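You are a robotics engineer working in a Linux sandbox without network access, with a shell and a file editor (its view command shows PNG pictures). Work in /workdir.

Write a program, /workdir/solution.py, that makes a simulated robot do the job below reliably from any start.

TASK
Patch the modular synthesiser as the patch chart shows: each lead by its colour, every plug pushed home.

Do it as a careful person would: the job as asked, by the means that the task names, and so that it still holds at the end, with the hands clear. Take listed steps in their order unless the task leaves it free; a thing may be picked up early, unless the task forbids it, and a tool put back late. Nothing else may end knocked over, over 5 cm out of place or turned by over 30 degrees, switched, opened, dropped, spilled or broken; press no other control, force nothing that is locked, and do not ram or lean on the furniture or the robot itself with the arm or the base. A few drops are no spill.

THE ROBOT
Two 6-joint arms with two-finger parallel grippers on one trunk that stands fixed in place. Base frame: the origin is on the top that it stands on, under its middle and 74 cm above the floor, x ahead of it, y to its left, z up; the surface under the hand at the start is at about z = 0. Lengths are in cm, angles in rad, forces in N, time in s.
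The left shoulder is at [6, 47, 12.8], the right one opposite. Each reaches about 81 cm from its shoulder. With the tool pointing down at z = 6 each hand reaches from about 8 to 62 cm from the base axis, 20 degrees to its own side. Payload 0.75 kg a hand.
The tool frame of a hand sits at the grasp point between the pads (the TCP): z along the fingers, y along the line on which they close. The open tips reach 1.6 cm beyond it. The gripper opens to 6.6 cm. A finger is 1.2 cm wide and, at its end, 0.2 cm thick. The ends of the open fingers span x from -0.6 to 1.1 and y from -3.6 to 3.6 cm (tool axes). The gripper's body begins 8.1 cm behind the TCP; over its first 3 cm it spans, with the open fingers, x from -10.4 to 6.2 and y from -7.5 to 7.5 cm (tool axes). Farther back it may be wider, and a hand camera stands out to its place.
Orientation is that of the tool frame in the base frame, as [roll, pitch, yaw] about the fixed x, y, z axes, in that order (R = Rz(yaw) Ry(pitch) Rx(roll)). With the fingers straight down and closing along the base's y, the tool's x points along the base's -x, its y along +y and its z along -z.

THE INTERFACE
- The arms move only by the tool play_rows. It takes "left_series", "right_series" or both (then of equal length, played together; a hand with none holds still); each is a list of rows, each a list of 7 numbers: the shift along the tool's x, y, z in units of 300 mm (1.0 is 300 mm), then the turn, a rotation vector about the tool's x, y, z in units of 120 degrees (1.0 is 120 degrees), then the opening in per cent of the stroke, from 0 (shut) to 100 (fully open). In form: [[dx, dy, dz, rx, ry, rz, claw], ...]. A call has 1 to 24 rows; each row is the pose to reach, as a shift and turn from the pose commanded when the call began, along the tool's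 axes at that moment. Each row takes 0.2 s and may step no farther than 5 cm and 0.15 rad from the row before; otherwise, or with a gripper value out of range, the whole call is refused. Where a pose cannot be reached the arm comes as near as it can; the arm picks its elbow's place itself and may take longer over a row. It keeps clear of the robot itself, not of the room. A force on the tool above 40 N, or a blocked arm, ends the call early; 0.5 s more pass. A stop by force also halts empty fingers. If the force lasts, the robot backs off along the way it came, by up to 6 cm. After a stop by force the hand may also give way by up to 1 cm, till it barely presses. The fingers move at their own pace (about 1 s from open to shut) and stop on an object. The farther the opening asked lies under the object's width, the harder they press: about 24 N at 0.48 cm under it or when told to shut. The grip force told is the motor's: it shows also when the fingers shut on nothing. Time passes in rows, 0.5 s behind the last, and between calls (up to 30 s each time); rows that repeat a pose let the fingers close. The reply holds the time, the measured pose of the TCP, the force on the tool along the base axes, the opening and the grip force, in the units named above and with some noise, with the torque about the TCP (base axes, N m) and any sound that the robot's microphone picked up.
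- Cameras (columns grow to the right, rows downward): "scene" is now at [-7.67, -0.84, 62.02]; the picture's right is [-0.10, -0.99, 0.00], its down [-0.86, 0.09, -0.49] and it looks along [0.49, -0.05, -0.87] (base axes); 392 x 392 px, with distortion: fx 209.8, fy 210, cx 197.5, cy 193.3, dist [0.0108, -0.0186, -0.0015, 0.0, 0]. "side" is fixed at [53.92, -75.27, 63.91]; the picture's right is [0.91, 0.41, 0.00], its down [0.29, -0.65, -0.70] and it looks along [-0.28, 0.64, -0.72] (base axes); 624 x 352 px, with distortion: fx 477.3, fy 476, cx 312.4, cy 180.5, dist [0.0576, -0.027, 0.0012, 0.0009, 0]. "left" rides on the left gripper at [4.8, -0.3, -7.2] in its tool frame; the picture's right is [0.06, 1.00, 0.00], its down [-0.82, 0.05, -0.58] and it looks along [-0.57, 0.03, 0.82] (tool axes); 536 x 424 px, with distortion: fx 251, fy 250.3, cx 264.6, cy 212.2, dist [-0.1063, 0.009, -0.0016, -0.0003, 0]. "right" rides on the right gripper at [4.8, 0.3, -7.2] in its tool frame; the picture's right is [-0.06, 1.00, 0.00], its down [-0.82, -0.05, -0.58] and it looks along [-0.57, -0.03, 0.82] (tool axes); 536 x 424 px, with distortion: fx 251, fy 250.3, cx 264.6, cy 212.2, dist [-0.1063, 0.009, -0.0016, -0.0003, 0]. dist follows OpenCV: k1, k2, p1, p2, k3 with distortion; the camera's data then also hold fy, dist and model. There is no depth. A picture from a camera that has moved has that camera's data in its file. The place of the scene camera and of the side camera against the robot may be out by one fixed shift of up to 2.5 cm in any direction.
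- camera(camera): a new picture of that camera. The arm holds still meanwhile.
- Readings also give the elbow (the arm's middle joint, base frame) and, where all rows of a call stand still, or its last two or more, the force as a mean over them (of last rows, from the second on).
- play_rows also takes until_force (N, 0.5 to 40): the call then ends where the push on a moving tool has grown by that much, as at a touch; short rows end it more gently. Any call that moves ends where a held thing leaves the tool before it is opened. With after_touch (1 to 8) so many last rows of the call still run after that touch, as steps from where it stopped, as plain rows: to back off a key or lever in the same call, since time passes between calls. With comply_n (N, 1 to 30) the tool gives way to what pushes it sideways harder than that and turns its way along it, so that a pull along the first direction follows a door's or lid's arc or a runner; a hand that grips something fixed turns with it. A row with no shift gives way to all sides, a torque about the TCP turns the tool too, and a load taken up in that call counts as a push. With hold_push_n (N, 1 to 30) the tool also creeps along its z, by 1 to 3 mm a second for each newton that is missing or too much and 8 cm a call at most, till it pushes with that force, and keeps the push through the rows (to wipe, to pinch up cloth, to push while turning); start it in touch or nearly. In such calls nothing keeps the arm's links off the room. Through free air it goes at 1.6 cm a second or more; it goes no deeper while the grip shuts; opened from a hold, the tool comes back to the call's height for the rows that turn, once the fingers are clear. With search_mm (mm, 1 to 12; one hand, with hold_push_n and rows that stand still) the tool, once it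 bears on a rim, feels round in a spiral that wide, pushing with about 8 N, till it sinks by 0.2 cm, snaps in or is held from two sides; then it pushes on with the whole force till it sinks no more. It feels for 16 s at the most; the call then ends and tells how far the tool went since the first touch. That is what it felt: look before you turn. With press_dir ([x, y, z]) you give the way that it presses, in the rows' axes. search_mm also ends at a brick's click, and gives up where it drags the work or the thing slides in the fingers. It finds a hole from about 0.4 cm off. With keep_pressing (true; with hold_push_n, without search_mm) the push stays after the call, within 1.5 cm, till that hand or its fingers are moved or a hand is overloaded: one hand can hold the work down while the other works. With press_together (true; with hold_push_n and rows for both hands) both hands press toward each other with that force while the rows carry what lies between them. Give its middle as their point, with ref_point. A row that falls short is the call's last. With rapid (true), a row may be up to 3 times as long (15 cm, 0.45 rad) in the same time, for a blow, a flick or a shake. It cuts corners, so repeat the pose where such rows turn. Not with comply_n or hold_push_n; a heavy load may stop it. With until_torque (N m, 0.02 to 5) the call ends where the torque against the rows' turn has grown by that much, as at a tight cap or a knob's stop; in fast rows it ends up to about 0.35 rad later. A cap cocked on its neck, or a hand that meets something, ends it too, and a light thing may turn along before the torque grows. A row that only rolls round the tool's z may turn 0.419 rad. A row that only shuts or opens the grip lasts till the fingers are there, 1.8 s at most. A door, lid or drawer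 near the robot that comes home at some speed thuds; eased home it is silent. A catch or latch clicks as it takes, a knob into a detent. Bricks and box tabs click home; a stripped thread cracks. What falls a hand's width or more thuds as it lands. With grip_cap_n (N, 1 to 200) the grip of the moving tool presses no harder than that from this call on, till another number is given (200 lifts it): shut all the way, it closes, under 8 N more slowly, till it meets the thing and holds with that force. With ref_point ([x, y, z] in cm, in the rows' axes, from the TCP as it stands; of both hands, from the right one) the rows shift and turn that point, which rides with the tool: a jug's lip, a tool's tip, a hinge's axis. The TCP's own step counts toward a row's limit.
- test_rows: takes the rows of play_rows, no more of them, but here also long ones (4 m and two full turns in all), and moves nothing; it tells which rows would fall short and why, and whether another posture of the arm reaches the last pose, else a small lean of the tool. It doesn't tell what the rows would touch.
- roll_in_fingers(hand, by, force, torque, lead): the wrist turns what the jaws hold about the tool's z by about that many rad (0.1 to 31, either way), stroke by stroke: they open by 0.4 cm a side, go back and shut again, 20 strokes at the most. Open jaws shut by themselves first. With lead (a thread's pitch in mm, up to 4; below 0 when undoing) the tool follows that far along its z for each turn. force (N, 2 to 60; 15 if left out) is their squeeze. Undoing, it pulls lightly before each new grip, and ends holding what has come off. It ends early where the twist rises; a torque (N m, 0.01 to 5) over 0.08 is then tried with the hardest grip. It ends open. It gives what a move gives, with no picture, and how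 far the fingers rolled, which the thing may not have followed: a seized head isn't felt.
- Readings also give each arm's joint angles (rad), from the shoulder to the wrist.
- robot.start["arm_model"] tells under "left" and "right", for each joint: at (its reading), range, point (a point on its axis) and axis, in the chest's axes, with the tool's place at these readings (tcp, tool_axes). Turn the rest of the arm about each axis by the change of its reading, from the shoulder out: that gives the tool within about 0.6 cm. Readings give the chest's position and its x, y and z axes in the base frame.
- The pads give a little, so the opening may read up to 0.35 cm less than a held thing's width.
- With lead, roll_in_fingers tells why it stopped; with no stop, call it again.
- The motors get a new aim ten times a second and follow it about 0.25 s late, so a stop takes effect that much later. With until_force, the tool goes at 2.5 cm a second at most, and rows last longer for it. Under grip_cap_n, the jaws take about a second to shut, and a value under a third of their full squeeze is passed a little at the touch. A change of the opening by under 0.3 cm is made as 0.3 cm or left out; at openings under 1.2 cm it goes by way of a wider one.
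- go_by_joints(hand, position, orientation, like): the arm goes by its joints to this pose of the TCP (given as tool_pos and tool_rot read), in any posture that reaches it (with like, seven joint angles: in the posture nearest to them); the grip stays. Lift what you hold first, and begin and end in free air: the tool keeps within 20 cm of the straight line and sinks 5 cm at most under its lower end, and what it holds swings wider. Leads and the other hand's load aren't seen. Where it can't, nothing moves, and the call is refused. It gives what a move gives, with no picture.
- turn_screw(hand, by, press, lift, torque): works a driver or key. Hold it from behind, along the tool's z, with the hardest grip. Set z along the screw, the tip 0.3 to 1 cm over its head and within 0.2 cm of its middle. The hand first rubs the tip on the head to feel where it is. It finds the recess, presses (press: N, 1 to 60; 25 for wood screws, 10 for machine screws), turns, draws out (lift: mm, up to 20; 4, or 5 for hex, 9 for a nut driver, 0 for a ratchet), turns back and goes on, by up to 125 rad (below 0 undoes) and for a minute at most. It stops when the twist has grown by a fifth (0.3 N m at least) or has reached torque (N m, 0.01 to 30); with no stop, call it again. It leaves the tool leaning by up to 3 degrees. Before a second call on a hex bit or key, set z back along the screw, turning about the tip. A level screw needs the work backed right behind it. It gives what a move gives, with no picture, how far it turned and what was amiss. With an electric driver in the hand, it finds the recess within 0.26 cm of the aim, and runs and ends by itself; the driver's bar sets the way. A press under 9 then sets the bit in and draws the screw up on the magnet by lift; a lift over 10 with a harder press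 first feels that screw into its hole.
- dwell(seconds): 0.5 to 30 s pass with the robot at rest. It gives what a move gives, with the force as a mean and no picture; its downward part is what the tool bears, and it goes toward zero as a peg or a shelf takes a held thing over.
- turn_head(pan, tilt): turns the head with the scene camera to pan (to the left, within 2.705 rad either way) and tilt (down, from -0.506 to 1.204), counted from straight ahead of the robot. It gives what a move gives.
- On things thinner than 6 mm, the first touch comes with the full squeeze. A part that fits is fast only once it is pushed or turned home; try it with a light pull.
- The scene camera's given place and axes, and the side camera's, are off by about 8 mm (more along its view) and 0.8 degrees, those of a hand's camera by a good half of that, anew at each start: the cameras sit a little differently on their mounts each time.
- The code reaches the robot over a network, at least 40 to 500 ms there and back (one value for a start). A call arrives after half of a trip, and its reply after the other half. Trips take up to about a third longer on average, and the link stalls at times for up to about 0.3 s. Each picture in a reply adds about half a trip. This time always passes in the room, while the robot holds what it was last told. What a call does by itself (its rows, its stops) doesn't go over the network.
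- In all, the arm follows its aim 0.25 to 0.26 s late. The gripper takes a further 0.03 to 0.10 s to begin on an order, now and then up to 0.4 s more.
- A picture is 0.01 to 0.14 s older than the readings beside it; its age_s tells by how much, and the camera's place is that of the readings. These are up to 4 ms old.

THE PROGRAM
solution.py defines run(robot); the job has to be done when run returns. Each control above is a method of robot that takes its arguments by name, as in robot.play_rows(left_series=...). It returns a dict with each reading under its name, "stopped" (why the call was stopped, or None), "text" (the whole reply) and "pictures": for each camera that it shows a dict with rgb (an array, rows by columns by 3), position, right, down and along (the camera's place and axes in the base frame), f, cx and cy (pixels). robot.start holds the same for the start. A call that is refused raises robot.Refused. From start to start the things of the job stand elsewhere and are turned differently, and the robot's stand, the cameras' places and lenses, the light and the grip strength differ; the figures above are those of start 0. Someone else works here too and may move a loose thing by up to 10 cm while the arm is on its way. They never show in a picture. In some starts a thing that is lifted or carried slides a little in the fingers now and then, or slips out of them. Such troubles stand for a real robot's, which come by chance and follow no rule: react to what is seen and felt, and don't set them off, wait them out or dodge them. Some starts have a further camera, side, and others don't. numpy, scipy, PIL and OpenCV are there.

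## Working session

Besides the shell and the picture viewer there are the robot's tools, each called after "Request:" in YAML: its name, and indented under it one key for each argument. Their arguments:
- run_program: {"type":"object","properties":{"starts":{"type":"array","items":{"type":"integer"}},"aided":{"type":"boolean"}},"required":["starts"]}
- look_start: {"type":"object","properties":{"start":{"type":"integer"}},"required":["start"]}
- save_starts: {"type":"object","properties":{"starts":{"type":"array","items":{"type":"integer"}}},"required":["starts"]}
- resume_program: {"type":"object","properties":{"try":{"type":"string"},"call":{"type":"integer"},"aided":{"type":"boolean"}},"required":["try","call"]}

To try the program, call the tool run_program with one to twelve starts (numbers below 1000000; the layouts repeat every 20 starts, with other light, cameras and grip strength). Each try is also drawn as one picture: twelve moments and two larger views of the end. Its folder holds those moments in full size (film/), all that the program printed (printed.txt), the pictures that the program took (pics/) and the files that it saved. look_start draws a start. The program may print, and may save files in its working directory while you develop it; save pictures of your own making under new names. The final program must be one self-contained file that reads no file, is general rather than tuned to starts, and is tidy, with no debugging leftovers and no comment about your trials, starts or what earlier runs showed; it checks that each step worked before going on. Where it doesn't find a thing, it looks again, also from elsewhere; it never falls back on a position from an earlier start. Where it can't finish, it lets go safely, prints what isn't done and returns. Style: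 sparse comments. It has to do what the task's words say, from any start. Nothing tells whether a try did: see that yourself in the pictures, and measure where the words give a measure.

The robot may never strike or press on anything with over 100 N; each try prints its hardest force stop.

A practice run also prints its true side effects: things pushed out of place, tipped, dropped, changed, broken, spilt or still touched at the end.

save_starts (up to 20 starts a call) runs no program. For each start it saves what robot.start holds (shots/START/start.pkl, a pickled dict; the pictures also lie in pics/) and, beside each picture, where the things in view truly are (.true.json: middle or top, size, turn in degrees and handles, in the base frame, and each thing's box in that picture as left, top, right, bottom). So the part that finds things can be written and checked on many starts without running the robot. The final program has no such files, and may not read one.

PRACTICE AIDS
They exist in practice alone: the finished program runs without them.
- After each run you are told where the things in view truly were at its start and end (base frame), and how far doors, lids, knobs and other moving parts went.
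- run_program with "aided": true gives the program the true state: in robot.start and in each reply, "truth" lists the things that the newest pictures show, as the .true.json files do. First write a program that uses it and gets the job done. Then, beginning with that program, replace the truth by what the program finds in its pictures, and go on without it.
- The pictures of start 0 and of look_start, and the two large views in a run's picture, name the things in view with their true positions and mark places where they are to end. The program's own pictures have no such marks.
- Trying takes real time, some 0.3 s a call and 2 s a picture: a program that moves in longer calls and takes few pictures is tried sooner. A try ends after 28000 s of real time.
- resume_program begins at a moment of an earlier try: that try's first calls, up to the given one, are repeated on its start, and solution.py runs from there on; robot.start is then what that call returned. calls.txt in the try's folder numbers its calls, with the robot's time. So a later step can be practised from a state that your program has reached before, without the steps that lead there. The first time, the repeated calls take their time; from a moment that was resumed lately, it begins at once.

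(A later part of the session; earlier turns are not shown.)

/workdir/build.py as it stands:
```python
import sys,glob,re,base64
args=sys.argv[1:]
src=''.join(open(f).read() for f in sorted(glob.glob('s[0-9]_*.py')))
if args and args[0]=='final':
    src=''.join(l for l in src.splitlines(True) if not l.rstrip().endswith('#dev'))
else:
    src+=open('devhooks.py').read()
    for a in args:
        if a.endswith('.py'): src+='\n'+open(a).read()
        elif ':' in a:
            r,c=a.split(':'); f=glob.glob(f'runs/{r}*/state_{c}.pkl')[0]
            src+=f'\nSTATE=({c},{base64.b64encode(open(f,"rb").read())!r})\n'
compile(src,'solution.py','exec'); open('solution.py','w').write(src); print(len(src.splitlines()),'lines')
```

```bash
cd /workdir && wc -l s*.py devhooks.py build.py && cat s0_math.py s3_arm.py
```

```text
    78 s0_math.py
   241 s1_vision.py
   101 s2_plug.py
   197 s3_arm.py
    93 s4_room.py
   441 s5_job.py
    15 show.py
  1271 solution.py
   116 devhooks.py
    13 build.py
  2566 total
"""Patches the modular synthesiser as its chart shows.

One hand lifts a lead by a plug, each hand takes a plug as it hangs tip down, and the
two hand cameras guide the plugs into their jacks.  Lengths in cm; headings in degrees.
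"""
import cv2
import numpy as np
from scipy.spatial.transform import Rotation

UP = np.array([0.0, 0.0, 1.0])


class Setback(Exception):
    """A step did not work."""


def unit(v):
    return v / (np.linalg.norm(v, axis=-1, keepdims=True) + 1e-12)


def turn(rotvec):
    return Rotation.from_rotvec(rotvec).as_matrix()


def turn_of(R):
    return Rotation.from_matrix(R).as_rotvec()


def turn_onto(a, b):
    w = np.cross(a, b)
    return turn(unit(w) * np.arctan2(np.linalg.norm(w), a @ b))


def yawed(degrees):
    return turn(np.radians(degrees)[..., None] * UP)


def toward(heading):
    return yawed(heading)[..., 0]


def heading_of(v):
    return np.degrees(np.arctan2(v[1], v[0]))


def degrees_between(a, b):
    return np.degrees(np.arccos(np.clip(unit(a) @ unit(b), -1, 1)))


def tool_axes(heading, lean):
    """Fingers leaning from straight down toward the heading, the camera behind them."""
    h, t = toward(heading), np.radians(lean)
    z, x = np.sin(t) * h - np.cos(t) * UP, -np.cos(t) * h - np.sin(t) * UP
    return np.c_[x, np.cross(z, x), z]


class Pose:
    def __init__(self, p, R):
        self.p, self.R = np.array(p, float), np.array(R, float)

    def __matmul__(self, other):
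        if isinstance(other, Pose):
            return Pose(self @ other.p, self.R @ other.R)
        return np.asarray(other) @ self.R.T + self.p

    def inv(self):
        return Pose(-self.R.T @ self.p, self.R.T)

    def moved(self, shift):
        return Pose(self.p + shift, self.R)

    def blend(self, other, k):
        return Pose(self.p + k * (other.p - self.p), self.R @ turn(k * turn_of(self.R.T @ other.R)))

    def gap(self, other):
        return np.linalg.norm(other.p - self.p), np.linalg.norm(turn_of(self.R.T @ other.R))




# ---------------------------------------------------------------- arms

STROKE = 6.6
DEADBAND = np.array([3, 10, 10, 4, 4, 4]) * 1e-3
STIFFNESS = np.array([150, 270, 450, 60, 60, 30]) * 100.0


class Chain:
    """Kinematics of one arm, with the wrist bent down and the upper arm never leaning far back, toward a wall."""

    def __init__(self, start, side):
        model = start['arm_model'][side]
        chest = Pose(start['chest position'], np.transpose(start['chest axes']))
        self.used = [i for i, (low, high) in enumerate(model['range']) if high > low]
        self.zero = np.array(model['at'])[self.used]
        self.points = chest @ np.array(model['point'])[self.used]
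        self.axes = unit(np.array(model['axis'])[self.used] @ chest.R.T)
        self.tool = chest @ Pose(model['tcp'], Rotation.from_matrix(np.transpose(model['tool_axes'])).as_matrix())
        self.low, self.high = np.array(model['range'])[self.used].T + [[0.07], [-0.07]]
        self.low[[1, 2, 4]] = -0.2, 0.25, 0.2

    def forward(self, q):
        frame, points, axes = Pose(np.zeros(3), np.eye(3)), [], []
        for point, axis, Q in zip(self.points, self.axes, turn(self.axes * (q - self.zero)[:, None])):
            points.append(frame @ point)
            axes.append(frame.R @ axis)
            frame = frame @ Pose(point - Q @ point, Q)
        tool = frame @ self.tool
        return tool, np.r_[np.cross(axes, tool.p - points).T, np.transpose(axes)]

    def pose(self, q):
        return self.forward(q)[0]

    def solve(self, goal, near):
        for q in (near, self.zero):
            for _ in range(40):
                tool, J = self.forward(q)
                miss = np.r_[goal.p - tool.p, 20 * turn_of(goal.R @ tool.R.T)]
                if np.linalg.norm(miss) < 1e-3:
                    return q
                J[3:] *= 20
                step = np.linalg.solve(J.T @ J + 0.05 * np.eye(6), J.T @ miss)
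                q = np.clip(q + step * min(1, 0.4 / np.abs(step).max()), self.low, self.high)
        return None


class Arm:
    def __init__(self, start, side):
        self.side, self.sign = side, 1 if side == 'left' else -1
        self.chain = Chain(start, side)
        self.read(start)
        self.aim, self.sag, self.opening = self.q, np.zeros(6), STROKE
        self.mount = self.tool.inv() @ Picture(start['pictures'][side]).pose
        self.eye, self.eye_quality = self.mount, 0.0
        self.plug = self.panel = self.panel_from = None
        self.upright = False

    @property
    def holds(self):
        return self.opening == 0 and self.width > 0.1

    def read(self, reply):
        self.tool = Pose(reply[self.side + '_tool_pos'], Rotation.from_euler('xyz', reply[self.side + '_tool_rot']).as_matrix())
        rough = np.array(reply[self.side + '_joint angles'])[self.chain.used]
        exact = self.chain.solve(self.tool, rough)
        self.q = exact if exact is not None and np.abs(exact - rough).max() < 0.05 else rough
        self.width, self.force = reply[self.side + '_width'], np.array(reply[self.side + '_force'])

    def reaches(self, goal):
        return self.chain.solve(goal, self.q) is not None

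    def joints(self, goal, near=None):
        q = self.chain.solve(goal, self.q if near is None else near)
        if q is None:
            raise Setback(f'the {self.side} hand cannot reach {goal.p.round(1)}')
        return q

    def descent(self, depth):
        """The change of the joints that lowers the tool by this much."""
        return np.linalg.solve(self.chain.forward(self.q)[1], np.r_[0, 0, -depth, 0, 0, 0])

    def pressing(self, force):
        """The change of the joints' aims that presses the tool straight down with this force."""
        return -force * self.chain.forward(self.q)[1][2] / STIFFNESS

    def rise(self):
        """A way up on which every joint turns through its play."""
        rise = self.descent(-1.5)
        return np.where(rise < -1e-4, -1, 1) * np.maximum(np.abs(rise), 4 * DEADBAND)

    def path(self, *goals):
        """Joint angles along straight lines through the goals; by the joints where a line cannot be followed."""
        path, here = [self.q], self.tool
        for goal in goals:
            shift, angle = here.gap(goal)
            parts = np.linspace(0, 1, int(max(shift / 3, angle / 0.15)) + 2)[1:]
            leg = [path[-1]]
            for k in parts:
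                q = self.chain.solve(here.blend(goal, k), leg[-1])
                if q is None or np.abs(q - leg[-1]).max() > 0.6:
                    leg = list(np.linspace(path[-1], self.joints(goal, path[-1]), 2 * len(parts) + 1))
                    break
                leg.append(q)
            path, here = path + leg[1:], goal

    def aims(self, path):
        """The path with the lead that the joints need against their weight and friction."""
        way = path[-1] - path[-2]
        lead = np.where(np.abs(way) > 5e-4, self.sag + DEADBAND * np.sign(way), self.aim - self.q)
        return path + np.linspace(self.aim - self.q, lead, len(path))


class Rig:
    def __init__(self, robot):
        self.robot, self.snaps = robot, 0
        self.left, self.right = self.arms = Arm(robot.start, 'left'), Arm(robot.start, 'right')

    def other(self, arm):
        return self.right if arm is self.left else self.left

    def read(self, reply):
        for arm in self.arms:
            arm.read(reply)

    def play(self, aims, **options):
        """Sends rows of joint aims, as many for each arm."""
        for first in range(0, len(next(iter(aims.values()))), 24):
            series = {}
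            for arm, rows in aims.items():
                back = arm.chain.pose(arm.aim).inv()
                steps = [back @ arm.chain.pose(q) for q in rows[first:first + 24]]
                series[arm.side + '_series'] = [
                    np.r_[s.p / 30, turn_of(s.R) / np.radians(120), 100 * arm.opening / STROKE].tolist() for s in steps]
            try:
                reply = self.robot.play_rows(**series, **options)
            except self.robot.Refused as refusal:
                raise Setback(f'a move was refused: {refusal}')
            self.read(reply)
            self.snaps += 'snap' in reply['text']
            cut_short = reply['stopped'] or 'out of reach' in reply['text']
            for arm, rows in aims.items():
                arm.aim = arm.q if cut_short else rows[:first + 24][-1]
            trace_play(self, aims, reply)  #dev
            if reply['stopped'] and 'until_force' in options:
                return
            if cut_short:
                raise Setback(f"a move was cut short: {reply['stopped'] or 'out of reach'}")

    def follow(self, paths, speed=4.5, free=True, **options):
        """Eases the arms along their paths together, at no more than speed cm a row."""
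        aims = {arm: arm.aims(path) for arm, path in paths.items()}
        lengths = {}
        for arm, rows in aims.items():
            poses = [arm.chain.pose(q) for q in rows]
            gaps = np.array([a.gap(b) for a, b in zip(poses, poses[1:])])
            lengths[arm] = np.r_[0, np.cumsum((gaps / [speed, 0.135]).max(1) + 1e-6)]
        t = np.linspace(0, 1, int(1.5 * max(s[-1] for s in lengths.values())) + 3)[1:]
        t = np.r_[t * t * (3 - 2 * t), 1]
        self.play({arm: np.transpose([np.interp(t * lengths[arm][-1], lengths[arm], column) for column in rows.T])
                   for arm, rows in aims.items()}, **options)
        for arm, path in paths.items() if free else ():
            arm.sag = np.clip(arm.sag + 0.6 * (path[-1] - arm.q), -0.04, 0.04)

    def go(self, arm, *goals, **options):
        self.follow({arm: arm.path(*goals)}, **options)

    def nudge(self, arm, change):
        self.play({arm: arm.aim + np.outer([0.5, 1], change)})

    def lower_onto(self, arm, goal):
        """Comes down with every joint turning one way only, so that friction lets each be corrected."""
        q, rise = arm.joints(goal), arm.rise()
        aims = q + arm.sag - DEADBAND * np.sign(rise) + np.outer([1.1, 0.9, 0.7, 0.5], rise)
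        self.play({arm: np.r_[np.linspace(arm.aim, aims[0], int(np.abs(aims[0] - arm.aim).max() / 0.04) + 3)[1:], aims]})
        for k in (0.25, 0):
            self.nudge(arm, q + k * rise - arm.q)
        note('lowered', arm.tool.p - goal.p)  #dev

    def grip(self, arm, opening):
        arm.opening = opening
        self.play({arm: [arm.aim] * 3})

    def wait(self, seconds):
        self.read(self.robot.dwell(seconds=seconds))

    def look(self, arm):
        pic = Picture(self.robot.camera(camera=arm.side)['pictures'][arm.side])
        pic.tool = pic.pose @ arm.mount.inv()
        pic.pose = pic.tool @ arm.eye
        trace_look(self, arm, pic)  #dev
        return pic

    def survey(self):
        return Picture(self.robot.camera(camera='scene')['pictures']['scene'])
```

```bash
cd /workdir && cat s5_job.py
```

```text
# ---------------------------------------------------------------- the job

LEAN = 55
UPRIGHT_AXIS = np.array([np.sin(np.radians(LEAN)), 0, np.cos(np.radians(LEAN))])
PADS = np.array([0.4, 0, 0.6])
GRIP_FROM_FACE = 1.75
HANDOVER = np.array([17.5, 0.0, 0.0])


def cheapest(options, possible=lambda choice: True):
    return next((choice for _, choice in sorted(options, key=lambda option: option[0]) if possible(choice)), None)


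def between_pads(plug):
    """A plug's pose in the tool frame once the fingers have shut on it."""
    axis = unit(plug.R[:, 2] * [1, 0, 1])
    return plug_at(plug @ [0, 0, -GRIP_FROM_FACE] * [1, 0, 1] + axis * (GRIP_FROM_FACE - BODY / 2), axis)


class Job:
    def __init__(self, robot):
        self.rig, self.room = Rig(robot), Room()
        self.patch, self.scene = None, None

    # ------------------------------------------------------------ getting to know the place

    def calibrate(self, arm, pic):
        """Finds the hand camera's true place from the open fingers in its picture."""
        eye, _, share = finger_outline(STROKE).fit(pic, arm.mount, 0.55, 0.008)
        note('fingers', arm.side, share, eye.p - arm.mount.p)  #dev
        if share > arm.eye_quality:
            arm.eye, arm.eye_quality = eye, share
        pic.pose = pic.tool @ arm.eye
        return pic

    def survey(self):
        self.scene = self.rig.survey()
        self.scene.pose = self.scene.pose.moved(self.room.scene_shift)
        seen = self.room.locate_synth(self.scene)
        self.room.locate_chart(self.scene)
        return seen

    def prepare(self):
        rig, room = self.rig, self.room
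        pics = [self.calibrate(arm, rig.look(arm)) for arm in rig.arms]
        self.park()
        room.align_scene(self.survey(), pics)
        self.survey()
        self.study_chart()

    def study_chart(self):
        rig, room = self.rig, self.room
        middle = room.chart @ [0, 18, 0]
        for x, aside in ((30, 0), (26, 8), (33, -8)):
            for arm in sorted(rig.arms, key=lambda arm: -arm.sign * (middle[1] + aside)):
                place = np.array([x, middle[1] + aside, 29])
                tool = Pose(place, tool_axes(heading_of(middle - place), LEAN))
                if arm.reaches(tool):
                    self.travel({arm: tool, rig.other(arm): self.parked(rig.other(arm))})
                    pic = self.calibrate(arm, rig.look(arm))
                    eye, _, share = CHART.fit(pic, room.chart.inv() @ pic.pose, 2, 0.06, 35)
                    self.patch = share > 0.5 and read_chart(pic, eye)
                    note('chart read', share, self.patch)  #dev
                    if self.patch:
                        return
                    break
        raise Setback('the chart cannot be read')

    # ------------------------------------------------------------ moving about

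    def travel(self, goals, speed=4.5):
        """Takes the hands to their goals by way of a height that clears what stands on the table."""
        paths = {}
        for arm, goal in goals.items():
            stops = [pose.moved(UP * (16 - pose.p[2])) for pose in (arm.tool, goal) if pose.p[2] < 14.5]
            paths[arm] = arm.path(*[stop for stop in stops if arm.reaches(stop)], goal)
        self.rig.follow(paths, speed)

    def parked(self, arm):
        return Pose([37, 38 * arm.sign, 26], tool_axes(0, 0))

    def park(self):
        self.travel({arm: self.parked(arm) for arm in self.rig.arms})

    def aside(self, arm):
        return Pose([21, 17 * arm.sign, 25], tool_axes(-50 * arm.sign, 5))

    def viewpoint(self, arm, target):
        """A pose from which the hand camera sees the target between the open fingers."""
        options = []
        outward = heading_of(target - arm.chain.points[1])
        for heading in (0, outward / 2, outward):
            for lean in (0, 15, -15, 30, -30):
                R = tool_axes(heading, lean)
                sight = unit(R @ (PADS + [0, 0, 0.5] - arm.eye.p))
                tool = Pose(target - sight * max(16, (15 - target[2]) / -sight[2]), R)
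                options.append((self.room.crowding(tool) + (lean / 15) ** 2 + (heading / 60) ** 2, tool))
        return cheapest(options, arm.reaches)

    # ------------------------------------------------------------ picking a lead up

    def grounded(self, plug, pic):
        """The plug shifted along the line of sight onto what it lies on, unless it is plainly higher."""
        sight = middle_of(plug) - pic.pose.p
        height = middle_of(plug)[2] - RADIUS - self.room.floor_at(middle_of(plug))
        return plug.moved(sight * height / -sight[2]) if -2.5 < height < -0.1 * sight[2] else plug

    def lying_plugs(self, pic, colour, height):
        found = []
        radius = 0.3 * pic.data['f'] * -pic.pose.R[2, 2] / (pic.pose.p[2] - height)
        for middle, end in thick_spots(pic, colour, radius)[:5]:
            middle = self.room.resting_point(pic, middle)
            along = pic.on_level(end, pic.pose, middle[2]) - middle
            fits = [fit_plug(colour, [(pic, pic.pose)], plug_at(middle, way * along), 0.8, 0.12) for way in (1, -1)]
            plug, (share,) = max(fits, key=lambda fit: fit[1])
            mark_plug(pic, pic.pose, plug)  #dev
            note('lying', middle_of(plug), plug.R[:, 2], [fit[1] for fit in fits])  #dev
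            if share > 0.6:
                found.append(self.grounded(plug, pic))
        return found

    def pinch(self, plug, way, lean):
        """The tool pose that takes a lying plug, the fingertips just pressing on what it lies on."""
        R = tool_axes(heading_of(-way * plug.R[:, 2]), lean)
        depth = RADIUS + 0.2 - 0.54 * abs(np.sin(np.radians(lean)))
        return Pose(middle_of(plug) + R[:, 2] * depth / -R[2, 2] - R @ [0.46, 0, 1.6], R)

    def best_pinch(self, arm, pic, plugs):
        options = []
        landing = np.array([(x, y, 0.3) for x in (-0.7, 0, 0.7) for y in (-1.7, -1.35, -1, 1, 1.35, 1.7)])
        for plug in plugs:
            beside = Pose(middle_of(plug), tool_axes(heading_of(plug.R[:, 2]), 0)) @ landing
            clutter = (sample(pic.vivid, pic.project(beside, pic.pose), 0) > 0.5).mean()
            for way in (1, -1):
                for lean in (0, 10, -10, 20, -20, 30, -30):
                    tool = self.pinch(plug, way, lean)
                    if self.room.gaps(tool)[:4].min() > 0 and hand_distance(tool, self.room.standing((1, 3))) > 0.8:
                        cost = self.room.crowding(tool) + 12 * clutter + (lean / 18) ** 2 + 8 * (way < 0)
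                        options.append((cost, (plug, way, lean)))
        return cheapest(options, lambda pinch: all(arm.reaches(self.pinch(*pinch).moved(up * UP)) for up in (0, 7)))

    def places(self, colour):
        """Where to look for the lead: as the scene showed it, as it shows it now, then all over the table."""
        yield from lead_places(self.scene, colour, self.room.chart)[:1]
        self.park()
        self.survey()
        yield from lead_places(self.scene, colour, self.room.chart)
        for x, y in ((14, 0), (16, 22), (36, 28), (48, 18), (32, 8), (32, -8), (46, -4), (44, -28), (30, -30), (16, -22)):
            yield np.array([x, y, RADIUS])

    def fetch(self, colour):
        rig = self.rig
        for arm in rig.arms:
            arm.opening = STROKE
        for place in self.places(colour):
            arm = rig.left if place[1] > 0 else rig.right
            for retry in range(3):
                tool = self.viewpoint(arm, place)
                if tool is None:
                    break
                self.travel({arm: tool, rig.other(arm): self.aside(rig.other(arm))})
                pic = rig.look(arm)
                plugs = self.lying_plugs(pic, colour, RADIUS + self.room.floor_at(place))
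                pinch = self.best_pinch(arm, pic, plugs)
                if pinch:
                    return self.pick(arm, colour, *pinch)
                seen = [middle_of(plug) for plug in plugs] + lead_places(pic, colour, self.room.chart)
                if not seen:
                    break
                place = seen[0]
                if retry or plugs:
                    arm = rig.other(arm)
        raise Setback(f'the {colour} lead is not found where it can be taken')

    def pick(self, arm, colour, plug, way, lean):
        rig = self.rig
        note('pinch', arm.side, way, lean)  #dev
        arm.opening = 2.8
        self.travel({arm: self.pinch(plug, way, lean).moved(6 * UP)})
        for height, options in ((2.2, {}), (0, {'until_force': 15, 'free': False})):
            pic = rig.look(arm)
            plug, (share,) = fit_plug(colour, [(pic, pic.pose)], plug, 0.8, 0.08)
            mark_plug(pic, pic.pose, plug)  #dev
            note('closer', middle_of(plug), plug.R[:, 2], share)  #dev
            if share < 0.55:
                raise Setback('the plug is not where it was')
            plug = self.grounded(plug, pic)
            rig.go(arm, self.pinch(plug, way, lean).moved(height * UP), speed=1.5, **options)
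        rig.grip(arm, 0)
        note('pinched', arm.width, arm.force, arm.tool.p - self.pinch(plug, way, lean).p)  #dev
        arm.plug, arm.upright = arm.tool.inv() @ plug, False
        rig.go(arm, arm.tool.moved(6 * UP), speed=2, free=False)
        if not arm.holds:
            raise Setback('the plug was missed')
        self.lift(arm)

    def lift(self, arm):
        """Raises the lead as straight up as the arm can, and carries it high over the synthesiser."""
        shoulder = arm.chain.points[1] * [1, 1, 0]
        outward, home = arm.tool.p * [1, 1, 0] - shoulder, HANDOVER - shoulder
        reach = np.clip(np.linalg.norm(outward), 37, 48)
        bearings = np.linspace(heading_of(outward), heading_of(home), 4)[:3]
        self.rig.go(arm, *[Pose(shoulder + reach * toward(bearing) + 39 * UP, tool_axes(bearing, 25)) for bearing in bearings], speed=4)

    # ------------------------------------------------------------ from hand to hand

    def high_pose(self, arm):
        if arm.upright:
            return Pose(HANDOVER + [-0.5, 5.5 * arm.sign, 34], tool_axes(-85 * arm.sign, 12))
        return Pose(HANDOVER + [-0.5, 6 * arm.sign * (arm.plug.R[0, 2] > 0), 38], tool_axes(-85 * arm.sign, 28))

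    def low_pose(self, arm, plug, back=0.0):
        """The tool pose that takes a hanging plug, or stands back from it; rolled, so that its bracket passes the cable."""
        ahead = toward(-60 * arm.sign)
        slant = np.clip(np.degrees(np.arctan2(plug.R[:, 2] @ ahead, -plug.R[2, 2])), -8, 18)
        R = turn(0.33 * arm.sign * ahead) @ tool_axes(-60 * arm.sign, LEAN + slant)
        return Pose(plug @ [0, 0, -GRIP_FROM_FACE] - R @ PADS - back * ahead, R)

    def hanging_plug(self, pic, colour, expected):
        found = []
        distance = np.linalg.norm(expected - pic.pose.p)
        for spot in thick_spots(pic, colour, 0.27 * pic.data['f'] / (distance + 4))[:4]:
            middle, end = (pic.pose.p + distance * pic.ray(px, pic.pose) for px in spot)
            if np.linalg.norm(middle - expected) < 10:
                guess = plug_at(middle, (end - middle) * np.sign(middle[2] - end[2]))
                plug, (share,) = fit_plug(colour, [(pic, pic.pose)], guess, 2, 0.12)
                if share > 0.55:
                    mark_plug(pic, pic.pose, plug)  #dev
                    note('hanging', middle_of(plug), plug.R[:, 2], share, true_plugs(colour))  #dev
                    found.append((-share, plug))
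        return cheapest(found)

    def take(self, arm, colour):
        """Takes the plug that hangs from the other hand."""
        rig, holder = self.rig, self.rig.other(arm)
        arm.opening = STROKE
        for offset in ([0, 0, 0], [2, -2 * arm.sign, 3], [0, 2 * arm.sign, -4]):
            expected = HANDOVER + UP * 17.5 + offset
            self.travel({holder: self.high_pose(holder), arm: self.low_pose(arm, plug_at(expected, -UP), 7)}, speed=3.5)
            plug = holder.holds and self.hanging_plug(rig.look(arm), colour, expected)
            if plug or not holder.holds:
                break
        arm.opening = 3.2
        for back in (3, 0, 0):
            if not plug or not holder.holds:
                raise Setback('no plug hangs there')
            note('take', *arm.tool.gap(self.low_pose(arm, plug)))  #dev
            rig.go(arm, self.low_pose(arm, plug, back), speed=2)
            plug = self.hanging_plug(rig.look(arm), colour, middle_of(plug))
            if plug and arm.tool.gap(self.low_pose(arm, plug))[0] < 0.35:
                break
        if not plug:
            raise Setback('no plug hangs there')
        rig.grip(arm, 0)
        arm.plug, arm.upright = between_pads(arm.tool.inv() @ plug), arm.width > 0.7
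        note('taken', arm.width, arm.plug.p, arm.plug.R[:, 2])  #dev
        if not arm.holds:
            raise Setback('the hanging plug was missed')

    def abreast(self, arm):
        return Pose(HANDOVER + [1, 7 * arm.sign, 25], tool_axes(-50 * arm.sign, 38))

    def halfway(self, arm, pose):
        return pose.blend(self.abreast(arm), 0.4).moved([0, 1.5 * arm.sign, 0])

    def swap(self, arm):
        """The hand comes below the other one and lets its plug hang."""
        rig, holder = self.rig, self.rig.other(arm)
        goals = {arm: Pose(HANDOVER + [0, 2 * arm.sign, 20], tool_axes(-50 * arm.sign, LEAN)), holder: self.high_pose(holder)}
        rig.follow({hand: hand.path(self.halfway(hand, hand.tool), self.abreast(hand), self.halfway(hand, goal), goal)
                    for hand, goal in goals.items()}, speed=3)
        if holder.holds:
            rig.grip(arm, STROKE)

    # ------------------------------------------------------------ plugging in

    def register(self, arm, pic):
        """The camera's pose in the panel's frame; None if the panel is not made out."""
        synth = self.room.synth
        guesses = [(synth.moved(ahead * synth.R[:, 1]), 1.2, 0.05) for ahead in (0, -2, 2)]
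        if arm.panel is not None:
            shift, angle = arm.panel_from.gap(pic.tool)
            guesses.insert(0, (arm.panel, min(0.15 + 0.05 * shift + angle, 1.0), min(0.012 + 0.05 * angle + 0.001 * shift, 0.04)))
        fits = []
        for panel, shift, swing in guesses:
            eye, met, share = PANEL.fit(pic, panel.inv() @ pic.pose, shift, swing)
            note('panel', arm.side, met, share, (pic.pose @ eye.inv()).p)  #dev
            if met > 70 and share > 0.42:
                fits.append((-met, eye))
                if share > 0.55:
                    break
        eye = cheapest(fits)
        if eye is not None:
            mark(pic, pic.project(PANEL.P, eye))  #dev
            arm.panel, arm.panel_from = pic.pose @ eye.inv(), pic.tool
        return eye

    def measure(self, arm, colour):
        """The held plug's pose in the panel's frame, from both hand cameras."""
        views = []
        for looker in (arm, self.rig.other(arm)):
            pic = self.rig.look(looker)
            eye = self.register(looker, pic)
            if eye is not None:
                views.append((pic, eye))
            elif looker is arm:
                raise Setback('the panel is not made out')
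        tool = views[0][1] @ arm.eye.inv()
        plug, shares = fit_plug(colour, views, tool @ arm.plug, 0.25, 0.1, floor=0.1)
        for pic, eye in views: mark_plug(pic, eye, plug)  #dev
        arm.plug = tool.inv() @ plug
        note('plug', shares, 'in hand', arm.plug.p, arm.plug.R[:, 2], 'face', plug.p, 'axis', plug.R[:2, 2], true_plugs(colour))  #dev
        return plug

    def at_jack(self, arm, jack):
        """The tool pose that holds a plug seated in the jack, clear of the plugs around it."""
        options = []
        for swing in (0, 10, -10, 20, -20, 30, -30):
            R = tool_axes(self.room.ahead() / 2 - 20 * arm.sign + swing, LEAN)
            tool = Pose(self.room.synth @ jack_point(jack) - R @ (PADS + GRIP_FROM_FACE * UPRIGHT_AXIS), R)
            tight = max(2 - hand_distance(tool, self.room.standing((1, 2, 3, 4), jack)), 0)
            options.append(((swing / 20) ** 2 + 5 * tight ** 2, tool))
        tool = cheapest(options, lambda tool: arm.reaches(tool) and arm.reaches(tool.moved(6 * UP)))
        if tool is None:
            raise Setback('the jack is out of reach')
        return tool

    def watch_pose(self, arm, jack, worker):
        """A pose from which the hand camera sees, from the side, the plug that the other hand brings to the jack."""
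        target = self.room.synth @ (jack_point(jack) + 2 * UP)
        along = heading_of(worker.R[:, 2])
        cables = self.room.standing((3, 6, 9))
        options = []
        for heading in along - arm.sign * np.arange(20, 111, 15):
            for lean in (15, 25, 35, 45, 55):
                R = tool_axes(heading, lean)
                for sight in unit(np.array([[-0.35, -0.5, 1], [0.35, -0.5, 1]])) @ (R @ arm.eye.R).T:
                    across = abs(np.sin(np.radians(heading_of(sight) - along)))
                    for distance in (14, 17, 20, 23):
                        tool = Pose(target - distance * sight - R @ arm.eye.p, R)
                        if tool.p[2] > 13 and (np.linalg.norm(tool.p - worker.p) < 13 or not arm.holds):
                            tight = max(3 - hand_distance(tool, cables), 0)
                            options.append((distance / (across + 0.01) / np.sqrt(np.linalg.norm(sight[:2])) + 2 * tight ** 2, tool))

        def possible(tool):
            apart = min(hands_apart(tool, worker.moved(up * UP)) for up in (0, 5))
            return apart > 2.5 and self.room.gaps(tool).min() > 2.5 and arm.reaches(tool)

        tool = cheapest(options, possible)
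        if tool is None:
            raise Setback('there is no place to watch from')
        note('watch', self.room.synth.inv() @ tool.p - jack_point(jack), heading_of(tool.R[:, 2]), degrees_between(tool.R[:, 2], -UP))  #dev
        return tool

    def corrected(self, arm, plug, tip, righting=1.0):
        """The tool pose that stands the plug upright with its tip at this point of the panel."""
        Q = turn(righting * arm.panel.R @ turn_of(turn_onto(plug.R[:, 2], -UP)))
        tool, point = arm.panel_from, arm.plug @ [0, 0, PIN]
        return Pose(tool @ point + self.room.synth.R @ (tip - plug @ [0, 0, PIN]) - Q @ tool.R @ point, Q @ tool.R)

    def push_home(self, arm, mouth):
        """Keeps the hand on the jack's axis and pushes until the plug snaps in or will go no farther."""
        rig = self.rig
        snaps, rest = rig.snaps, arm.force[2]
        depth, gain = mouth.p[2] - arm.tool.p[2], 1.0
        for _ in range(20):
            if depth < -0.15:
                onward = arm.descent(0.28 if np.linalg.norm((arm.tool.p - mouth.p)[:2]) < 0.13 else 0.1)
            else:
                onward = arm.descent(0.28 if depth < 0.2 else 0.4) if gain > 0.12 else arm.pressing(4)
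            rig.nudge(arm, arm.joints(mouth.moved(-depth * UP)) - arm.q + onward)
            depth, gain = mouth.p[2] - arm.tool.p[2], mouth.p[2] - arm.tool.p[2] - depth
            note('push', arm.tool.p - mouth.p, arm.force, arm.width)  #dev
            if rig.snaps > snaps or not arm.holds or depth > 2 or arm.force[2] - rest > (9 if depth < 0.4 else 29):
                break
        rig.nudge(arm, arm.q + arm.sag - arm.aim)
        return rig.snaps > snaps

    def let_go(self, arm):
        self.rig.grip(arm, 2.4)
        self.rig.go(arm, arm.tool.moved(-6 * arm.tool.R[:, 2]), speed=3, free=False)

    def insert(self, arm, colour, jack):
        rig, other, hole = self.rig, self.rig.other(arm), jack_point(jack)
        home = self.at_jack(arm, jack)
        goals = {arm: home.moved(2 * UP - 3.5 * home.R[:, 2]), other: self.watch_pose(other, jack, home)}
        paths = {}
        for hand, goal in goals.items():
            stops = [self.halfway(hand, hand.tool), self.abreast(hand)] if hand.tool.p[0] < 22 and hand.tool.p[2] > 12 and other.holds else []
            over = goal.moved(UP * 3 - 4 * goal.R[:, 2])
            paths[hand] = hand.path(*stops, *[over] * hand.reaches(over), goal)
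        rig.follow(paths, 3.5)
        checkpoint(self, f'over {colour} {jack}')  #dev
        for _ in range(3):
            plug = self.measure(arm, colour)
            for _ in range(3):
                rig.lower_onto(arm, self.corrected(arm, plug, hole + 0.55 * UP))
                plug = self.measure(arm, colour)
                miss = plug @ [0, 0, PIN] - hole
                note('HOVER', miss, degrees_between(plug.R[:, 2], -UP))  #dev
                if np.linalg.norm(miss[:2]) < 0.22 and degrees_between(plug.R[:, 2], -UP) < 4:
                    break
            if self.push_home(arm, self.corrected(arm, plug, hole, 0.3)):
                self.room.seated[jack] = colour
                return self.let_go(arm)
            note('FAILED PUSH')  #dev
            rig.go(arm, arm.tool.moved(3.5 * UP), speed=1, free=False)
        raise Setback('the plug does not go home')

    # ------------------------------------------------------------ the whole job

    def step(self, colour):
        """Does the next thing that the lead needs."""
        rig = self.rig
        jacks = dict(zip(rig.arms, sorted(self.patch[colour])))
        holders = [arm for arm in rig.arms if arm.holds]
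        if any(jack in self.room.seated for jack in jacks.values()):
            self.insert(holders[0], colour, jacks[holders[0]])
        elif not holders:
            self.fetch(colour)
        elif len(holders) == 1:
            self.take(rig.other(holders[0]), colour)
        elif not all(arm.upright for arm in holders):
            self.swap(min(holders, key=lambda arm: arm.upright))
        else:
            first = min(holders, key=lambda arm: jacks[arm][1])
            self.insert(first, colour, jacks[first])

    def work(self):
        for colour, jacks in self.patch.items():
            while not all(jack in self.room.seated for jack in jacks):
                self.step(colour)
                checkpoint(self, colour)  #dev


def run(robot):
    job = Job(robot)
    job.prepare()
    job.work()
```

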